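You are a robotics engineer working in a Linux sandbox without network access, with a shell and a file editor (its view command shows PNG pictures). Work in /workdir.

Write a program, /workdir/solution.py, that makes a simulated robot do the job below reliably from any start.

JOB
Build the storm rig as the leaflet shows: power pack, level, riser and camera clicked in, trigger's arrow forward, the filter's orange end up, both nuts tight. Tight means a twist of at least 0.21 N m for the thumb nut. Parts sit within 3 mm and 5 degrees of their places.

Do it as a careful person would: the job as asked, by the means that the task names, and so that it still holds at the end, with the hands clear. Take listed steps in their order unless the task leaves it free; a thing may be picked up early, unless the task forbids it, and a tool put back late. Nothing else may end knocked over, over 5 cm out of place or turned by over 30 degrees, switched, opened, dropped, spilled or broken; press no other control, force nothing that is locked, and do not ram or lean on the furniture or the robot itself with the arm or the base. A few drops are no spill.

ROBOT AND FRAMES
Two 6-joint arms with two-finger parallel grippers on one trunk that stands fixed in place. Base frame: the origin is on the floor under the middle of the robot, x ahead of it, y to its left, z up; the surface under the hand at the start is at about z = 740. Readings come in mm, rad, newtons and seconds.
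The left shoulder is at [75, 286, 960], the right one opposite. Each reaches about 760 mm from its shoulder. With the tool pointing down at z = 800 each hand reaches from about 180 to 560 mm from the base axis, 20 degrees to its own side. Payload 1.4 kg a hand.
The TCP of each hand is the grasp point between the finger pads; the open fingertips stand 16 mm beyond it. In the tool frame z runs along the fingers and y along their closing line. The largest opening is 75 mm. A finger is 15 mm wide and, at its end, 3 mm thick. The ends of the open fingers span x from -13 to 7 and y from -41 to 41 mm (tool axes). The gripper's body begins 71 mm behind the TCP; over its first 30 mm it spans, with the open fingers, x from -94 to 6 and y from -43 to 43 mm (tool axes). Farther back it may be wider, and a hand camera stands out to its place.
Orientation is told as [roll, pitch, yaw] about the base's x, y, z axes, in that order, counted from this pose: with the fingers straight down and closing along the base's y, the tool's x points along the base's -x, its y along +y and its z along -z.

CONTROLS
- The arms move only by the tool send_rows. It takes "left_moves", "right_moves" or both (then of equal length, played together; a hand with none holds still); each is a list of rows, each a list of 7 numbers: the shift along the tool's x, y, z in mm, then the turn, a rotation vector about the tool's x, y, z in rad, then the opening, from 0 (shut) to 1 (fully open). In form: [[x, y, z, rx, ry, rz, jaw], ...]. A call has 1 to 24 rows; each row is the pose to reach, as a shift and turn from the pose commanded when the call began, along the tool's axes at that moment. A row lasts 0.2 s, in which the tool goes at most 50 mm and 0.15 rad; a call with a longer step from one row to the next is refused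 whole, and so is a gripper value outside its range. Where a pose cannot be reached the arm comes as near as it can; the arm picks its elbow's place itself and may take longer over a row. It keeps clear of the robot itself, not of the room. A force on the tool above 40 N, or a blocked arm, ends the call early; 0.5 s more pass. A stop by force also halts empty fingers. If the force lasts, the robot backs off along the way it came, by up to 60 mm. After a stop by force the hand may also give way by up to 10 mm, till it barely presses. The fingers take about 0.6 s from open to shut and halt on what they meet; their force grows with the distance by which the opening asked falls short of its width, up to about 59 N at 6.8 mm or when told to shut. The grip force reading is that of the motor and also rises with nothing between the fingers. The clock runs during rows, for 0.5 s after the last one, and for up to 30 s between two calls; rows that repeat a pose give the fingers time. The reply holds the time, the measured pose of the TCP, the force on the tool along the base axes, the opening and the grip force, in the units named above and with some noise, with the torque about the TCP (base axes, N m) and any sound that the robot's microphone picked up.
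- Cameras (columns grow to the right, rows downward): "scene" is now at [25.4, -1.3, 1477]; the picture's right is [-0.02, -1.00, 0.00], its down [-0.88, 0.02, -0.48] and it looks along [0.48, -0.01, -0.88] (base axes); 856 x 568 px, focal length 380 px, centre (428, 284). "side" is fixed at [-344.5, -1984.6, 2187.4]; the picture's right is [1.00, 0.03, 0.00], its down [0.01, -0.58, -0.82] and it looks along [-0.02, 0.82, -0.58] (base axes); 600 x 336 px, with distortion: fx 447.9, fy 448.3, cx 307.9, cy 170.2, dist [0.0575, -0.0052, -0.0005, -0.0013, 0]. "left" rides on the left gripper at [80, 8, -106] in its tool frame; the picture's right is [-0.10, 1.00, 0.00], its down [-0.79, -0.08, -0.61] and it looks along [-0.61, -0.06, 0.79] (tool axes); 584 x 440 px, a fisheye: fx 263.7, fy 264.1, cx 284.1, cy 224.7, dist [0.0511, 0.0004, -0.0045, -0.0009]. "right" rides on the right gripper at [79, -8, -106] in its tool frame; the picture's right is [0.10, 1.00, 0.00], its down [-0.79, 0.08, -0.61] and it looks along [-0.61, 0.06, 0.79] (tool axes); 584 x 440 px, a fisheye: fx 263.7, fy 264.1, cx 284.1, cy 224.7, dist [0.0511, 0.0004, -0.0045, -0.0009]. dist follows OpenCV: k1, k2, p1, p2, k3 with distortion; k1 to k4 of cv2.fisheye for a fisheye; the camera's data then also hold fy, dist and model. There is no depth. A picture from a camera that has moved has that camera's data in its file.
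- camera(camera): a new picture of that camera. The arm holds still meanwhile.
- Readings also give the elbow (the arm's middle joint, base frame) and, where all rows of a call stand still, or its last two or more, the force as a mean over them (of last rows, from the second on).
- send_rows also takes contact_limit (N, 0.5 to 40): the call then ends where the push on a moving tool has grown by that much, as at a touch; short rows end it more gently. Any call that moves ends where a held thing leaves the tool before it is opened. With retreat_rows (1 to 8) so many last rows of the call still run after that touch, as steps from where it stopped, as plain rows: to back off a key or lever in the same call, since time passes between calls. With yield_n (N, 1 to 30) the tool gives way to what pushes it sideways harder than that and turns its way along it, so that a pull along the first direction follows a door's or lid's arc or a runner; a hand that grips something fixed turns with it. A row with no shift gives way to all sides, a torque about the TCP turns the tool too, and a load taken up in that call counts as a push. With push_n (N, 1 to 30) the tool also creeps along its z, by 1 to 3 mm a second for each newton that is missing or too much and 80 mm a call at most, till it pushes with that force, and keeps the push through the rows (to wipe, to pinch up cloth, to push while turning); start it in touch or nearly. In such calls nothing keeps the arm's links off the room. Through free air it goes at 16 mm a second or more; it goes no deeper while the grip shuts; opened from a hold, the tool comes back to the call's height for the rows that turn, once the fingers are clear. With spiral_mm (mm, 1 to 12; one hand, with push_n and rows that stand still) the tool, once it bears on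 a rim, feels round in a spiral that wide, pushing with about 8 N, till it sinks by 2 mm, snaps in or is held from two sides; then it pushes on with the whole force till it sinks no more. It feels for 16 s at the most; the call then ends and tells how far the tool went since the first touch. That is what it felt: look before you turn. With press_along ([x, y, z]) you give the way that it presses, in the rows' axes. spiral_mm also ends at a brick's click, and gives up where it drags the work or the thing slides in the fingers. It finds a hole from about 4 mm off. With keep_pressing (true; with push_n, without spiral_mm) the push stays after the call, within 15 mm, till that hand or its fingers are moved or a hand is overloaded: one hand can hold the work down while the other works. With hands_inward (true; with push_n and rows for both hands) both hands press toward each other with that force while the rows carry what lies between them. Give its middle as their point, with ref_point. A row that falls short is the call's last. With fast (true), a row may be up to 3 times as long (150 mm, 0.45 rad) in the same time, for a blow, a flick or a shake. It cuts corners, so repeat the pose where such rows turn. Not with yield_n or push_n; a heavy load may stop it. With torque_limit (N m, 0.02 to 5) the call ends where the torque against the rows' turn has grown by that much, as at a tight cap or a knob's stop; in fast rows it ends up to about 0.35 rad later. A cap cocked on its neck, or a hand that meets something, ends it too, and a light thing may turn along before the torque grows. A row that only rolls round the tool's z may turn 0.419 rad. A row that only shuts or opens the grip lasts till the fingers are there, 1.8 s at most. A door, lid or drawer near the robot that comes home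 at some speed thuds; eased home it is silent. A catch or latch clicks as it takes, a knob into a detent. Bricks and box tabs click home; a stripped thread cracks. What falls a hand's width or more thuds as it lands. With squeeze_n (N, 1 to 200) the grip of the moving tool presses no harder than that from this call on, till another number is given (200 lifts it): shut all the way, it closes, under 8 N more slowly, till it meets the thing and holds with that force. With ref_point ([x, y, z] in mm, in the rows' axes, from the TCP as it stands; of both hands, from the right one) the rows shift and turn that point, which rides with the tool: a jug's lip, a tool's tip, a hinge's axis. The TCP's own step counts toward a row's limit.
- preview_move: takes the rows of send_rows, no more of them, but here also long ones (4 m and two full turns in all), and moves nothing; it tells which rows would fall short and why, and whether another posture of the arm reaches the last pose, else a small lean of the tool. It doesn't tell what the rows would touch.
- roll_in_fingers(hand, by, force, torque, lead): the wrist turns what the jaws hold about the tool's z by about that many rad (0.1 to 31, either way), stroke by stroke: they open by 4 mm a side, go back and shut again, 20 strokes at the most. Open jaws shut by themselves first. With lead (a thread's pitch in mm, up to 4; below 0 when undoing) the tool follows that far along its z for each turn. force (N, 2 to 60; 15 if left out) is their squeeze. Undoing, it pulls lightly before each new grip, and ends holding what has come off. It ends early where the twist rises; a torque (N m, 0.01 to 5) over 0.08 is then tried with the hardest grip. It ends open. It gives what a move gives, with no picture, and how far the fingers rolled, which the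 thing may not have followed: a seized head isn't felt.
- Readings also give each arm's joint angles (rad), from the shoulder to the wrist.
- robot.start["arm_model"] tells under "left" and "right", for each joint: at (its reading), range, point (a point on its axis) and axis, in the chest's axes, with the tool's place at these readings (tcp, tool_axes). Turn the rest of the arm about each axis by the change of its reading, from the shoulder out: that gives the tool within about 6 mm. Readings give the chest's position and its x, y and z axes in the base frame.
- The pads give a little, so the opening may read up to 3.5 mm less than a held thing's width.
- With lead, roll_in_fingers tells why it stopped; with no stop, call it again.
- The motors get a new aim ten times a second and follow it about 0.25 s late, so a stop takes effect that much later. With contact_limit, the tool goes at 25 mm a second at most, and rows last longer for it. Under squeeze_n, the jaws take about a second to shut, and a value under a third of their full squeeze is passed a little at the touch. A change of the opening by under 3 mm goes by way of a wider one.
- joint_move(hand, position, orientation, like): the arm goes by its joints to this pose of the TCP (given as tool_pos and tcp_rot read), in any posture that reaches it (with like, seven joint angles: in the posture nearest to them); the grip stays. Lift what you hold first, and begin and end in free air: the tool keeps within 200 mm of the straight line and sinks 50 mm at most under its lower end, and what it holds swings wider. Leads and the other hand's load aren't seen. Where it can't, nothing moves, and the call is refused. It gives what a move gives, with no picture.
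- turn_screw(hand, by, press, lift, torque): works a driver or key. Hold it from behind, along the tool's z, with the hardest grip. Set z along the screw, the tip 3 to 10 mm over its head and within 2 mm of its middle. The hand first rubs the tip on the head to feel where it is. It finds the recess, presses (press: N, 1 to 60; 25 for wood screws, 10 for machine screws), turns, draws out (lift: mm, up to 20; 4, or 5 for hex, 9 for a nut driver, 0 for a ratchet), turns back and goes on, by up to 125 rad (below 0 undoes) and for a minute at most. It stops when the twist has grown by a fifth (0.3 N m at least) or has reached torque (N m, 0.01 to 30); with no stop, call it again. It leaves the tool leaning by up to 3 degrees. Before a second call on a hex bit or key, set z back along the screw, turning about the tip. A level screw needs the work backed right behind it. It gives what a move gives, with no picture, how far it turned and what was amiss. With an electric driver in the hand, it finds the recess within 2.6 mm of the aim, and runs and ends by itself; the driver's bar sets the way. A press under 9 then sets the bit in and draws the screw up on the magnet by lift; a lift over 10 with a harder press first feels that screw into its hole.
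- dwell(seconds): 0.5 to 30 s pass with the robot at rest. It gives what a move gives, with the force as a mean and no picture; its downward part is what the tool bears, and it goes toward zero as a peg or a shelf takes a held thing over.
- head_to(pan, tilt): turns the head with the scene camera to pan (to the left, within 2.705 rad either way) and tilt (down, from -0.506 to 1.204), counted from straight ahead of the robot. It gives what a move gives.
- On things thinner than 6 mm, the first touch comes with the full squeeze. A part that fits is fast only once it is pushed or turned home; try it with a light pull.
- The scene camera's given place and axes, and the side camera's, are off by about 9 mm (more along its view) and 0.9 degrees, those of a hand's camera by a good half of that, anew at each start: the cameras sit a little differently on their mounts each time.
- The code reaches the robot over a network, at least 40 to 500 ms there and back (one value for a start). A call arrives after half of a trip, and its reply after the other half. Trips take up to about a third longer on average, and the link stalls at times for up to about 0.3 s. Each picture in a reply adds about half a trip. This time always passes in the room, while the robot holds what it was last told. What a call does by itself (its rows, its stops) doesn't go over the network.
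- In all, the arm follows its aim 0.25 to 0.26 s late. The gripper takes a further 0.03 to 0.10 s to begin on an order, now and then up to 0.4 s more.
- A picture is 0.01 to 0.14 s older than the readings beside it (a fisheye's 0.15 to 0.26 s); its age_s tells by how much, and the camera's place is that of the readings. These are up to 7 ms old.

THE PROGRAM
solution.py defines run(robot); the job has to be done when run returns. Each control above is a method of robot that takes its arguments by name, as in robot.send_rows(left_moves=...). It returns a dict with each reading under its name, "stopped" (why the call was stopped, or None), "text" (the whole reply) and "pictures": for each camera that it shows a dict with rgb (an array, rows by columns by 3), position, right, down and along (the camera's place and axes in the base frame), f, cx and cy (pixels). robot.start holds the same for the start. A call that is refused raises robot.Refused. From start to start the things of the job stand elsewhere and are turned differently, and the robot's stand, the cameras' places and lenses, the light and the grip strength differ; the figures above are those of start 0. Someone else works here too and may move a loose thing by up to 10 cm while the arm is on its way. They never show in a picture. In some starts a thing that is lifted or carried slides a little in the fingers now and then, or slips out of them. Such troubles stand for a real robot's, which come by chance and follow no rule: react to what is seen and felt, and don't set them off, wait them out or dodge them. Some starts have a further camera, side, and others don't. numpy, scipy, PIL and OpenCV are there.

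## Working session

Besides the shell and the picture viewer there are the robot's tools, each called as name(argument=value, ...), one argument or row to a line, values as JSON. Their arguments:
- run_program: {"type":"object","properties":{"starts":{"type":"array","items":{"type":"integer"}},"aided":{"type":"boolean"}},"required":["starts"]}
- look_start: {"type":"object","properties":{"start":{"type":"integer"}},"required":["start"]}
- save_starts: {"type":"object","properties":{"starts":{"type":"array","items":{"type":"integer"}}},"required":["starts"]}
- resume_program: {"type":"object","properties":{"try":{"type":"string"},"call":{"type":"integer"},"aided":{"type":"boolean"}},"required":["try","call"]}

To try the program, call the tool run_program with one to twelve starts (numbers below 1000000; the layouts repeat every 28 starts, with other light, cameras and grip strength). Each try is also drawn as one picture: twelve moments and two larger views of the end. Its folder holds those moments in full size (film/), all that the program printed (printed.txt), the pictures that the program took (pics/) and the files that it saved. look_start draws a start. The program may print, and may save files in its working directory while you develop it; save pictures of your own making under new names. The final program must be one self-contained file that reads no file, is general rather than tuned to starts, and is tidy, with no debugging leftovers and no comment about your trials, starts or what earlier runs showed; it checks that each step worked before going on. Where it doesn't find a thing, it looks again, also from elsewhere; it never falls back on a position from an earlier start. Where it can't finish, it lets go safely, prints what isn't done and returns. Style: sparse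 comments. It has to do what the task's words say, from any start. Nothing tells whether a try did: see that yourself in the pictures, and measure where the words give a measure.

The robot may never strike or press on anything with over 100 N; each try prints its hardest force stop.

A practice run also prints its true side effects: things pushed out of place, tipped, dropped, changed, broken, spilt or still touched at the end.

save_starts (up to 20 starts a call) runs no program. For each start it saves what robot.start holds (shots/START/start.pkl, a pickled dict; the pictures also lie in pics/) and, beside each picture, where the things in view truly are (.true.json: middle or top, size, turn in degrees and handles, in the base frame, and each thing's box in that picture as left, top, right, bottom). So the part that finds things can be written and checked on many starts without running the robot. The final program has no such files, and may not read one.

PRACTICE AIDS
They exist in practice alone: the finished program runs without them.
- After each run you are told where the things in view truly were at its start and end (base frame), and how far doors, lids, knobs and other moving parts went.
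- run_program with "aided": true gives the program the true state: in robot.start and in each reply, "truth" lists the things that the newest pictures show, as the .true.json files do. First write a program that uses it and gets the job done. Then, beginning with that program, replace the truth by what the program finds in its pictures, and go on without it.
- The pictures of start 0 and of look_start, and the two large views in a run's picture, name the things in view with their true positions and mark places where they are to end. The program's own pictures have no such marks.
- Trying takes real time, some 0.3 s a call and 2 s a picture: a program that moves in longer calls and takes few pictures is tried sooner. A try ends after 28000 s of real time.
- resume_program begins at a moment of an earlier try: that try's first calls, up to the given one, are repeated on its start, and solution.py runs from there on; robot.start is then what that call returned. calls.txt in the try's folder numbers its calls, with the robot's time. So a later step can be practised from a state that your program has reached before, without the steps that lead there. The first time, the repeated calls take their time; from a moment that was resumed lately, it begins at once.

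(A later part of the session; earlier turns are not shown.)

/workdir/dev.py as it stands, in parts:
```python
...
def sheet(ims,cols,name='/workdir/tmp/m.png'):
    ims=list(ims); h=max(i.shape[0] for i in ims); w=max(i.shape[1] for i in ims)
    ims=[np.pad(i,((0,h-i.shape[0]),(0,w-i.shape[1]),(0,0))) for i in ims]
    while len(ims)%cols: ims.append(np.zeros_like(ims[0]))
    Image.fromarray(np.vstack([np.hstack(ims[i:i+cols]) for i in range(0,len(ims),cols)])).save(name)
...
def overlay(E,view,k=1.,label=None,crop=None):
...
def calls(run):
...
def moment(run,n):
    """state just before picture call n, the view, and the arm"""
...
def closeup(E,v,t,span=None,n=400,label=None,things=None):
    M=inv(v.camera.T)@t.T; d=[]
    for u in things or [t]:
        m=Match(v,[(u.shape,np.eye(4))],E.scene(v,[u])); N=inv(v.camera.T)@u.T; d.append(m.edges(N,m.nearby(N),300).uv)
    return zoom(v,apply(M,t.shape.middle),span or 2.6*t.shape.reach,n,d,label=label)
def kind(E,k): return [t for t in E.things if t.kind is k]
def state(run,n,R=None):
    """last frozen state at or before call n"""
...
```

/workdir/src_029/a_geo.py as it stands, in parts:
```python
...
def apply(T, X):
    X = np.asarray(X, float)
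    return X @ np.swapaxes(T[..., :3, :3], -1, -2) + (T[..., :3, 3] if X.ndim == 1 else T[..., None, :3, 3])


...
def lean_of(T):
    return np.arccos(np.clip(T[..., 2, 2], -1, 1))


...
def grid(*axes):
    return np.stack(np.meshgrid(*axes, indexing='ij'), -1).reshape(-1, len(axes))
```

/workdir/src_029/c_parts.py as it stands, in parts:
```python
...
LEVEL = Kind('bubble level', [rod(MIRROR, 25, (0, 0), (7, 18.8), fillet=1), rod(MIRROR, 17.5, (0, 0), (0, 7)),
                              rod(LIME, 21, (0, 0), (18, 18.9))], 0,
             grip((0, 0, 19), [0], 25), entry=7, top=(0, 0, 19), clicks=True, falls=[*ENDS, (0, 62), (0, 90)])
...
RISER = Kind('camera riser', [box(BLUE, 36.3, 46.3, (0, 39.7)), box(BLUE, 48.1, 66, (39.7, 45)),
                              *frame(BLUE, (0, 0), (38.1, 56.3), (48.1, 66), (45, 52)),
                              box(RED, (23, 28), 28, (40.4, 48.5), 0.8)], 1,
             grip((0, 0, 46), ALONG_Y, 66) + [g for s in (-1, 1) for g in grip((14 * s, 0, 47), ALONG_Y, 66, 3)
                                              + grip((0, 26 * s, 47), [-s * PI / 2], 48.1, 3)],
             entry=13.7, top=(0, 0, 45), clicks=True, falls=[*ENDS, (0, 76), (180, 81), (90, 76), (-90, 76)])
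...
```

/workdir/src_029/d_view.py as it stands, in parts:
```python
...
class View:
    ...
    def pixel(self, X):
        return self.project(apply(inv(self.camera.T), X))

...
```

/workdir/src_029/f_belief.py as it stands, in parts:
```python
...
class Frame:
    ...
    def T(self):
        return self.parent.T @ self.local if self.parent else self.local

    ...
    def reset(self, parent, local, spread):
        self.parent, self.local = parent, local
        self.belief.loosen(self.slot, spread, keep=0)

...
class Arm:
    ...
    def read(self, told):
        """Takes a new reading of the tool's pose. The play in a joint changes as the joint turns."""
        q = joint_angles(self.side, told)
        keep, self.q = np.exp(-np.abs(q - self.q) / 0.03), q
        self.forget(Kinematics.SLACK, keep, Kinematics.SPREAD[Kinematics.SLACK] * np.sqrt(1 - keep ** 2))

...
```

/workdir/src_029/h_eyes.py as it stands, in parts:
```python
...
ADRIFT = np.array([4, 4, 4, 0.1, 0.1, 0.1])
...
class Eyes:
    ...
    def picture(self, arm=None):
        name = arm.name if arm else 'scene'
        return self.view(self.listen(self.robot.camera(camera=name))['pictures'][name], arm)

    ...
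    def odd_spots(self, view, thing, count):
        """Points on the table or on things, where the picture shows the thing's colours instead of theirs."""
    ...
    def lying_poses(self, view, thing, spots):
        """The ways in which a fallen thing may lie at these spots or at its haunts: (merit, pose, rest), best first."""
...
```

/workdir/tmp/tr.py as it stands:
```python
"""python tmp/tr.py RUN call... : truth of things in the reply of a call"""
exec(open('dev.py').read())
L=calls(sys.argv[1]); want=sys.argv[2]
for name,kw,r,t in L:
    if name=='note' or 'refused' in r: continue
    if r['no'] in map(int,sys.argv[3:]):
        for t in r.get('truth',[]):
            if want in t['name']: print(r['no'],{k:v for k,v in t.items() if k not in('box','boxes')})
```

View /workdir/tmp/m.png

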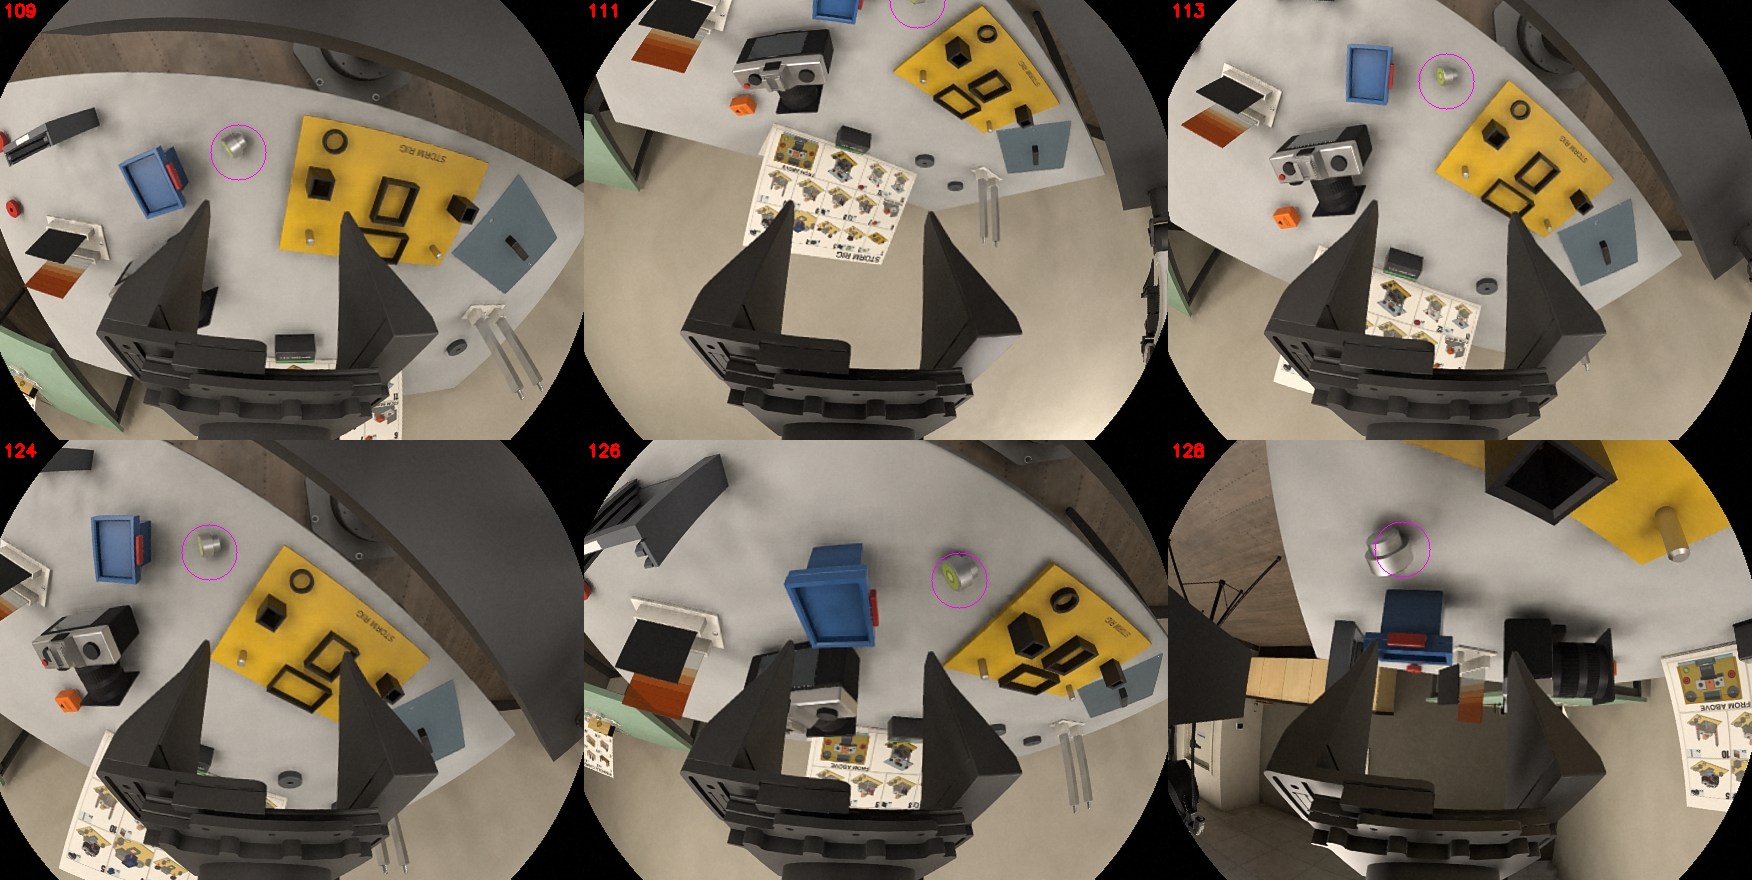

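```bash
cd /workdir && python show.py 029_start19 0 | cut -c1-230 | tail -62
```

```text
296 aimed [0.1 0.8 87. ]
301 lowered [1.2 0. -0.7]
303 seen [1. -0.8 -0.9]
306 left [-0. -0.5 0.5] [] True
306 step 10 roof post left 20.0 0.4 False
324 aimed [-0.2 0.6 38.2]
325 lowered [1.3 -0.5 29.5]
326 spiral [0.5 -0.5 -0.8]
328 seen [0.3 -0.4 -0.8]
331 left [0.2 -0.1 -2.8] [] True
331 step 11 roof post right 30.0 0.9 False
350 aimed [-0.2 0.2 38.4]
351 lowered [-0.8 -0.8 1.3]
353 seen [-0.3 -5.6 1.6]
356 left [0.1 -0.1 -0.4] [] True
356 step 12 rain roof right 10.0 0.7 False
373 aimed [-0.4 -0.2 20.7]
374 lowered [0. 0.4 0.2]
376 seen [-0.3 1. -0.7]
379 left [-0.2 0.1 0.2] [] True
379 step 13 thumb nut right 12.0 7.1 True
384 PRINT Setback: the thumb nut does not stand as expected.
386 step 13 thumb nut right 44.0 8.6 True
402 step 13 thumb nut right 0.0 0.8 False
417 aimed [0.5 0.5 17.6]
418 lowered [-0.9 0.1 6.2]
419 seen [-0.8 -0.2 6.3]
422 left [0.1 -0.1 6.6] [] True
432 stroke 4.3 [-0.2 -0.3 5.9] [0.04]
441 stroke 4.3 [-0.2 -0.5 4.9] [0.07]
451 stroke 4.3 [-0.1 -0.5 4. ] [0.02]
461 stroke 4.3 [0.1 -0.5 3. ] [-0.0]
471 stroke 4.3 [0.1 -0.5 2.1] [0.04]
479 stroke 4.3 [0.1 -0.5 1.3] [0.06]
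488 stroke 4.3 [0.1 -0.4 0.6] [0.04]
498 stroke 4.3 [0.1 -0.4 -0.3] [0.07]
514 snug [0.02, 0.11, 0.17, 0.15, 0.26, 0.3, 0.28, 0.36]
514 stroke 4.3 [-0.5 -0.9 -0.8] [0.07]
517 step 14 thumb nut right 12.0 10.1 True
522 PRINT Setback: the thumb nut does not stand as expected.
524 step 14 thumb nut right 12.0 13.1 True
528 PRINT Setback: the thumb nut does not stand as expected.
533 guesses [326.3 -269.4 958.9] [(0.34, [313.0, -338.0, 1103.0], 93), (0.28, [305.0, -339.0, 1089.0], 91), (0.17, [324.0, -352.0, 1080.0], 2)]
535 decide thumb nut [(0.05, 93), (0.0, 90), (0.09, 91), (0.0, 90), (0.03, 2), (0.0, 0), (0.01, 91), (0.0, 90), (0.02, 176), (0.0, 180), (0.0, 1), (0.03, 0)]
537 guesses [199.9 -388.4 750. ] [(0.89, [199.0, -388.0, 751.0], 6), (0.88, [200.0, -388.0, 750.0], 3), (0.85, [200.0, -388.0, 754.0], 176)]
541 decide thumb nut [(0.51, 4), (0.52, 4), (0.56, 0), (0.38, 172), (0.49, 180), (0.51, 4), (0.56, 0), (0.51, 4), (0.4, 173), (0.49, 180), (0.51, 4), (0.57, 0), (0.38, 173), (0.49, 180), (-0.02, 90), (0.03, 90)]
541 step 14 thumb nut right 12.0 16.2 True
545 PRINT Setback: the thumb nut does not stand as expected.
547 step 14 thumb nut right 12.0 19.1 True
551 PRINT Setback: the thumb nut does not stand as expected.
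553 step 14 thumb nut right 12.0 22.1 True
557 PRINT Setback: the thumb nut does not stand as expected.
559 step 14 thumb nut right 12.0 25.1 True
563 PRINT Setback: the thumb nut does not stand as expected.
565 step 14 thumb nut right 12.0 28.1 True
569 PRINT Setback: the thumb nut does not stand as expected.
571 step 14 thumb nut right 12.0 31.1 True
575 PRINT Setback: the thumb nut does not stand as expected.
577 step 14 thumb nut right 12.0 34.1 True
581 PRINT Setback: the thumb nut does not stand as expected.
581 PRINT Stopped: too many setbacks.
582 PRINT Not done: thumb nut.
```

```bash
cd /workdir && python show.py 029_start1 0 540 640 | cut -c1-230; for s in 0 1 4 5 6 7 8 9 10 12 14 19; do python show.py 029_start$s 0 | grep -E "==|slipped|slid " | cut -c1-120; done
```

```text
== 029_start1
552 not snug [0.09, 0.18, 0.16, 0.22, 0.25, 0.26, 0.31]
552 stroke 4.2 [0.2 -0.8 -0.7] [0.0]
561 snug [0.18, 0.34, 0.37]
561 stroke 4.2 [0.1 -0.9 -0.7] [0.0]
564 step 14 thumb nut right 12.0 9.2 True
564 PRINT Setback: there is no free way for the right arm.
567 step 14 thumb nut right 12.0 12.1 True
567 PRINT Setback: there is no free way for the right arm.
568 step 14 thumb nut right 12.0 15.1 True
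568 PRINT Setback: there is no free way for the right arm.
573 guesses [197.6 58.5 746.3] [(0.82, [196.0, 59.0, 749.0], 2), (0.82, [196.0, 59.0, 749.0], 2), (0.6, [197.0, 57.0, 750.0], 178)]
575 decide thumb nut [(0.76, 2), (0.81, 0), (0.75, 2), (0.56, 178), (0.6, 180), (0.76, 2), (0.76, 2), (0.81, 0), (0.56, 178), (0.61, 180)]
575 PRINT Setback: there is no way to bring a thumb nut to its place.
578 step 14 thumb nut right 11.0 18.4 True
598 step 14 thumb nut left 0.0 1.5 False
621 aimed [0.4 -0.4 17.9]
622 lowered [0.1 -0.6 7.3]
623 seen [-0. -0.2 7.3]
626 left [-0. -0.1 7.7] [] True
637 stroke 4.2 [0.1 -0.3 6.7] [0.04]
== 029_start0
== 029_start1
== 029_start4
177 PRINT Setback: the round weight slipped out of the fingers.
455 PRINT Setback: the rain roof slipped out of the fingers.
== 029_start5
== 029_start6
== 029_start7
== 029_start8
115 PRINT Setback: the round weight slipped out of the fingers.
== 029_start9
461 PRINT Setback: the thumb nut slipped out of the fingers.
== 029_start10
== 029_start12
104 PRINT Setback: the bubble level slipped out of the fingers.
== 029_start14
== 029_start19
216 slid [1.3 -0. 3.8] [0.31, 0.46, 0.59, 0.58, 0.57, 0.18, 0.17, 0.15, 0.15]
```

```bash
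cd /workdir && python show.py 029_start19 3 517 552 | cut -c1-200 | grep -v guesses; python tmp/tr.py 029_start19 nut 520 522 528 545 | cut -c1-200; cat > tmp/t19.py <<'EOF'
exec(open('dev.py').read())
ims=[]
L=calls('029_start19')
ns=[r['no'] for name,kw,r,t in L if name=='camera' and 517<r['no']<529 and kw['camera']!='scene']
for n in ns[:4]:
    E,arm,r=moment('029_start19',n); v=E.picture(arm)
    ims.append(overlay(E,v,1.4,n))
sheet(ims,2)
EOF
python tmp/t19.py
```

```text
== 029_start19
517 look plat0.79/1 nut0.76/1
517 step 14 thumb nut right 12.0 10.1 True
518 r 17  [244.9 -338.8 973.1] F [2. -1. 1.] w 48.4 
519 r 17  [211.7 -393.7 809.7] F [0. 1. 1.] w 48.4 
520 look stan0.74/3 nut0.91/0
521 r 6  [203.8 -394.6 781.2] F [-0. -0. 0.] w 48.4 
522 look plat0.69/7 stan0.69/1 !nut0.23/0
522 PRINT Setback: the thumb nut does not stand as expected.
523 r 22  [75.4 -535.2 1005.8] F [1. -1. -0.] w 48.4 
524 survey plat0.88/1 leaf0.84/8 nut0.56/1
524 step 14 thumb nut right 12.0 13.1 True
525 r 22  [212.3 -391. 811.9] F [-1. 0. 1.] w 48.4 
526 look stan0.80/3 nut0.91/1
527 r 6  [203.8 -394.3 781.9] F [0. 1. 1.] w 48.4 
528 look plat0.68/5 stan0.72/2 !nut0.23/1
528 PRINT Setback: the thumb nut does not stand as expected.
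529 r 22  [78.5 -536. 1005.3] F [-1. -1. 1.] w 48.4 
530 survey plat0.88/1 leaf0.83/8
532 r 18  [329.1 -322.1 1050.7] F [-1. -0. -1.] w 48.4 
533 look plat0.90/1
534 r 20  [335.7 -351.4 1166.3] F [0. 0. -1.] w 48.4 
535 look plat0.94/1 !nut0.07/6
535 decide thumb nut [(0.05, 93), (0.0, 90), (0.09, 91), (0.0, 90), (0.03, 2), (0.0, 0), (0.01, 91), (0.0, 90), (0.02, 176), (0.0, 180), (0.0, 1), (0.03, 0)]
536 r 16  [244.4 -381. 913.8] F [1. 0. 1.] w 48.4 
537 look plat0.76/4
538 r 18  [221.4 -430.7 817.6] F [1. -1. -0.] w 48.4 
539 look ?plat0.36/3 stan0.68/1 nut0.53/3
540 r 13  [209.9 -412.6 819.8] F [-0. -0. -1.] w 48.4 
541 look plat0.58/2 stan0.78/3 ?nut0.00/0
541 decide thumb nut [(0.51, 4), (0.52, 4), (0.56, 0), (0.38, 172), (0.49, 180), (0.51, 4), (0.56, 0), (0.51, 4), (0.4, 173), (0.49, 180), (0.51, 4), (0.57, 0), (0.38, 173), (0.49, 180), (-0.02, 90), 
541 step 14 thumb nut right 12.0 16.2 True
542 r 8  [209.8 -396.7 809.7] F [-2. 0. 1.] w 48.4 
543 look plat0.65/6 stan0.79/3 nut0.90/0
544 r 6  [202.6 -396. 783.2] F [1. 0. 1.] w 48.4 
545 look plat0.66/3 stan0.77/5 !nut0.15/1
545 PRINT Setback: the thumb nut does not stand as expected.
546 r 19  [78.7 -536.1 1005.3] F [0. -0. -1.] w 48.4 
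547 survey plat0.88/1 leaf0.83/8 nut0.56/0
547 step 14 thumb nut right 12.0 19.1 True
548 r 19  [210.9 -398. 812.2] F [2. 0. 1.] w 48.4 
549 look plat0.68/4 stan0.87/3 nut0.91/0
550 r 6  [204.8 -397.6 782.5] F [-0. 0. 1.] w 48.4 
551 look plat0.66/3 stan0.76/4 !nut0.30/3
551 PRINT Setback: the thumb nut does not stand as expected.
552 r 19  [76.9 -535. 1006.2] F [1. -0. -1.] w 48.4 
520 {'name': 'thumb nut', 'centre': [197.0, -393.0, 747.0], 'size': [30.0, 30.0, 14.0], 'yaw': -2.0, 'tilt': 0, 'foot_top_z': [740.0, 754.0]}
520 {'name': 'thumb nut', 'centre': [328.0, -280.0, 945.0], 'size': [30.0, 30.0, 14.0], 'yaw': -174.0, 'tilt': 0, 'foot_top_z': [938.0, 952.0]}
522 {'name': 'thumb nut', 'centre': [197.0, -393.0, 747.0], 'size': [30.0, 30.0, 14.0], 'yaw': -2.0, 'tilt': 0, 'foot_top_z': [740.0, 754.0]}
522 {'name': 'thumb nut', 'centre': [328.0, -280.0, 945.0], 'size': [30.0, 30.0, 14.0], 'yaw': -174.0, 'tilt': 0, 'foot_top_z': [938.0, 952.0]}
528 {'name': 'thumb nut', 'centre': [197.0, -393.0, 747.0], 'size': [30.0, 30.0, 14.0], 'yaw': -2.0, 'tilt': 0, 'foot_top_z': [740.0, 754.0]}
528 {'name': 'thumb nut', 'centre': [328.0, -280.0, 945.0], 'size': [30.0, 30.0, 14.0], 'yaw': -174.0, 'tilt': 0, 'foot_top_z': [938.0, 952.0]}
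545 {'name': 'thumb nut', 'centre': [197.0, -393.0, 747.0], 'size': [30.0, 30.0, 14.0], 'yaw': -2.0, 'tilt': 0, 'foot_top_z': [740.0, 754.0]}
545 {'name': 'thumb nut', 'centre': [328.0, -280.0, 945.0], 'size': [30.0, 30.0, 14.0], 'yaw': -174.0, 'tilt': 0, 'foot_top_z': [938.0, 952.0]}
```

View /workdir/tmp/m.png

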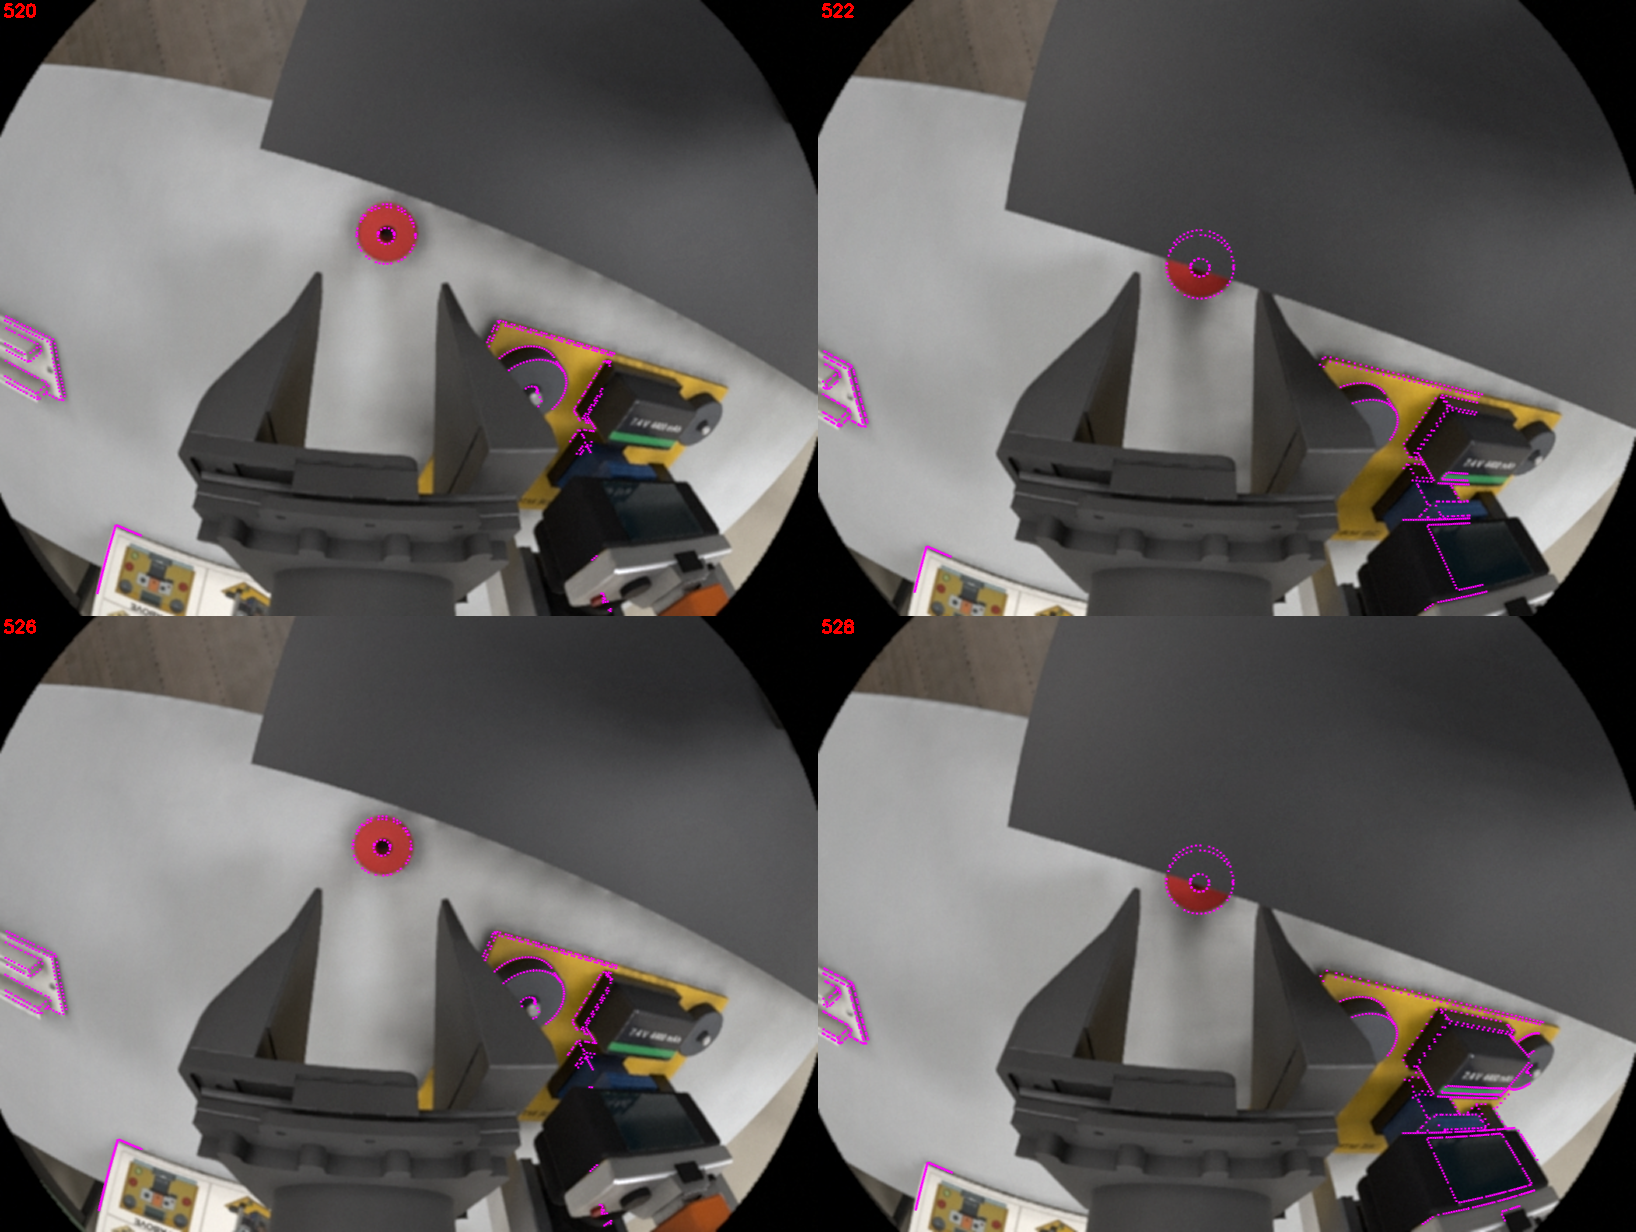

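```bash
cd /workdir && cat > tmp/t19b.py <<'EOF'
exec(open('dev.py').read())
ims=[]
for run,n in (('029_start19',520),('029_start19',522),('029_start19',539),('029_start19',541),('029_start12',109),('029_start12',124)):
    E,arm,r=moment(run,n); v=E.picture(arm); im=(255*np.clip(v.raw/255,0,1)**.6).astype(np.uint8).copy()
    for x,z,col in ((159,856,(255,0,255)),(159,793,(0,255,255)),(170,856,(0,255,0))):
        for u in v.pixel(grid([x],np.arange(-430,431,6.),[z])): cv2.circle(im,tuple(u.astype(int).tolist()),1,col,-1)
    print(n,v.camera.T[:3,3]); ims.append(im)
sheet(ims,3)
EOF
python tmp/t19b.py
```

```text
520 [ 156.94 -402.89  937.09]
522 [ 149.67 -403.    908.88]
539 [ 132.76 -472.16  909.77]
541 [ 129.13 -397.51  930.99]
109 [ 185.29 -256.04 1022.71]
124 [ 180.18 -256.72 1024.66]
```

View /workdir/tmp/m.png

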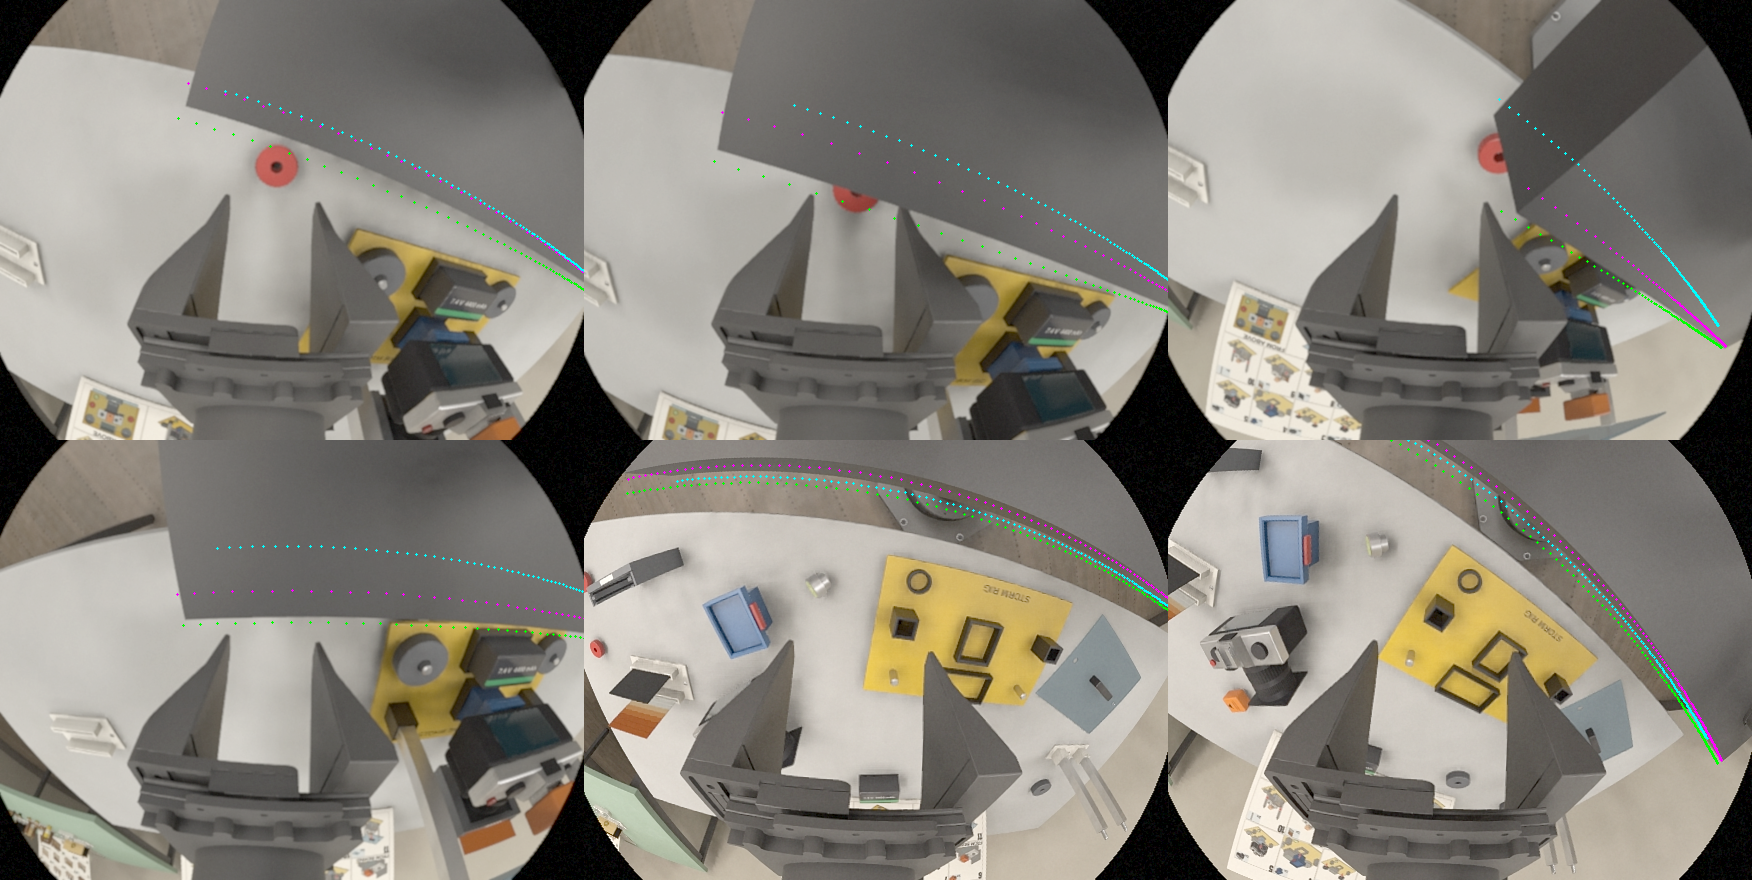

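```bash
cd /workdir && cat > tmp/t12b.py <<'EOF'
exec(open('dev.py').read())
for s in (19,12,0,1,4,5,6,7,8,9,10,14):
    E=state(f'029_start{s}',200); print(s,[a.kin.values[12:18]*np.r_[1,1,1,57,57,57] for a in E.arms])
ims=[]
for n in (109,124,126,128):
    E,arm,r=moment('029_start12',n); v=E.picture(arm); lv=kind(E,LEVEL)[0]; lv.known=False
    print(n,[s.round() for s in E.odd_spots(v,lv,6)], kind(E,RISER)[0].T[:3,3])
    lv.haunts=[]
    g=E.lying_poses(v,lv,[np.array([262.,-289,740])]); print([(round(m,2),apply(T,lv.shape.middle).round(),round(np.degrees(lean_of(T)))) for m,T,_ in g])
    for m,T,_ in g[:3]:
        lv.reset(None,T,ADRIFT); ims.append(closeup(E,v,lv,70,300,f'{n} {m:.2f}'))
    g=E.lying_poses(v,lv,[np.array([277.,-344,740])]); m,T,_=g[0];lv.reset(None,T,ADRIFT); ims.append(closeup(E,v,lv,70,300,f'{n} {m:.2f}'))
sheet(ims,4)
EOF
python tmp/t12b.py
```

```text
19 [array([-1.5 ,  3.21,  0.28, -0.13, -0.95,  0.02]), array([ 7.55,  4.81, -3.71,  0.22, -1.27,  0.03])]
12 [array([-3.56, -6.51, -0.38, -0.04, -0.77, -0.04]), array([-21.32,  -3.61,  -0.36,  -0.07,  -0.66,  -0.07])]
0 [array([-12.94,   3.82,  -1.73,   0.07,  -1.1 ,  -0.01]), array([-24.06,  -0.2 ,  -1.79,   0.24,  -1.08,  -0.03])]
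1 [array([-8.74,  1.48,  0.62,  0.04, -1.24, -0.05]), array([-2.92, -1.41, -3.79, -0.07, -0.75, -0.03])]
4 [array([-20.57,  11.49,   2.88,   0.03,  -0.81,   0.04]), array([ 2.66,  2.85, -2.92, -0.3 , -0.83, -0.05])]
5 [array([-12.44,   2.12,  -1.82,   0.22,  -0.98,   0.11]), array([ 2.88, -0.85,  0.17,  0.  , -1.1 ,  0.  ])]
6 [array([-0.15, -0.05, -2.65, -0.04, -0.75, -0.05]), array([ 3.01,  1.53, -2.6 ,  0.17, -0.83,  0.01])]
7 [array([-25.52,  -3.27,   1.23,   0.21,  -0.49,   0.04]), array([ 0.63, -2.5 ,  0.25,  0.2 , -1.48, -0.03])]
8 [array([ 6.05, -4.53, -3.83, -0.11, -1.14, -0.07]), array([-5.67, -2.92, -1.19,  0.04, -0.7 , -0.04])]
9 [array([-7.81,  3.04, -0.62,  0.01, -0.91,  0.01]), array([ 8.35,  4.05, -1.45, -0.15, -0.28,  0.04])]
10 [array([-4.94, -5.05, -3.4 , -0.26, -1.07, -0.06]), array([-21.69,  -2.87,  -1.26,  -0.01,  -0.62,   0.02])]
14 [array([-2.25, -5.72,  0.62, -0.49, -0.7 ,  0.01]), array([-2.66, -4.56, -1.64, -0.05, -0.77, -0.03])]
109 [array([ 236., -211.,  983.]), array([ 249., -288.,  922.]), array([ 286., -333.,  740.]), array([ 250., -297.,  952.]), array([ 247., -218.,  749.]), array([ 241., -292.,  982.])] [ 299.82 -370.9   739.97]
[(np.float64(0.58), array([ 259., -284.,  752.]), 88), (np.float64(0.53), array([ 261., -286.,  749.]), 179), (np.float64(0.48), array([ 261., -292.,  751.]), 64), (np.float64(0.14), array([ 258., -292.,  749.]), 1)]
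124 [array([ 280., -328.,  740.]), array([ 249., -266.,  991.]), array([ 256., -292.,  740.]), array([ 318., -326.,  740.]), array([ 353., -337.,  740.]), array([ 250., -261.,  994.])] [ 299.91 -371.02  739.96]
[(np.float64(0.55), array([ 263., -285.,  752.]), 89), (np.float64(0.5), array([ 263., -286.,  749.]), 179), (np.float64(0.42), array([ 260., -292.,  751.]), 62), (np.float64(0.19), array([ 258., -292.,  749.]), 0)]
126 [array([ 282., -341.,  740.]), array([ 257., -298.,  740.]), array([ 216., -337.,  902.]), array([ 234., -411.,  903.]), array([ 268., -362.,  740.]), array([ 268., -354.,  788.])] [ 299.9  -371.05  739.96]
[(np.float64(0.8), array([ 260., -291.,  750.]), 64), (np.float64(0.78), array([ 275., -298.,  752.]), 86), (np.float64(0.43), array([ 263., -288.,  749.]), 179), (np.float64(0.16), array([ 259., -292.,  749.]), 1)]
128 [array([ 272., -313.,  740.]), array([ 268., -231.,  740.]), array([ 325., -322.,  740.]), array([ 269., -262.,  740.]), array([ 309., -206.,  862.]), array([ 259., -282.,  740.])] [ 299.78 -371.08  739.95]
[(np.float64(0.74), array([ 260., -292.,  752.]), 65), (np.float64(0.63), array([ 263., -293.,  758.]), 90), (np.float64(0.33), array([ 261., -294.,  753.]), 178), (np.float64(0.09), array([ 265., -299.,  749.]), 2)]
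```

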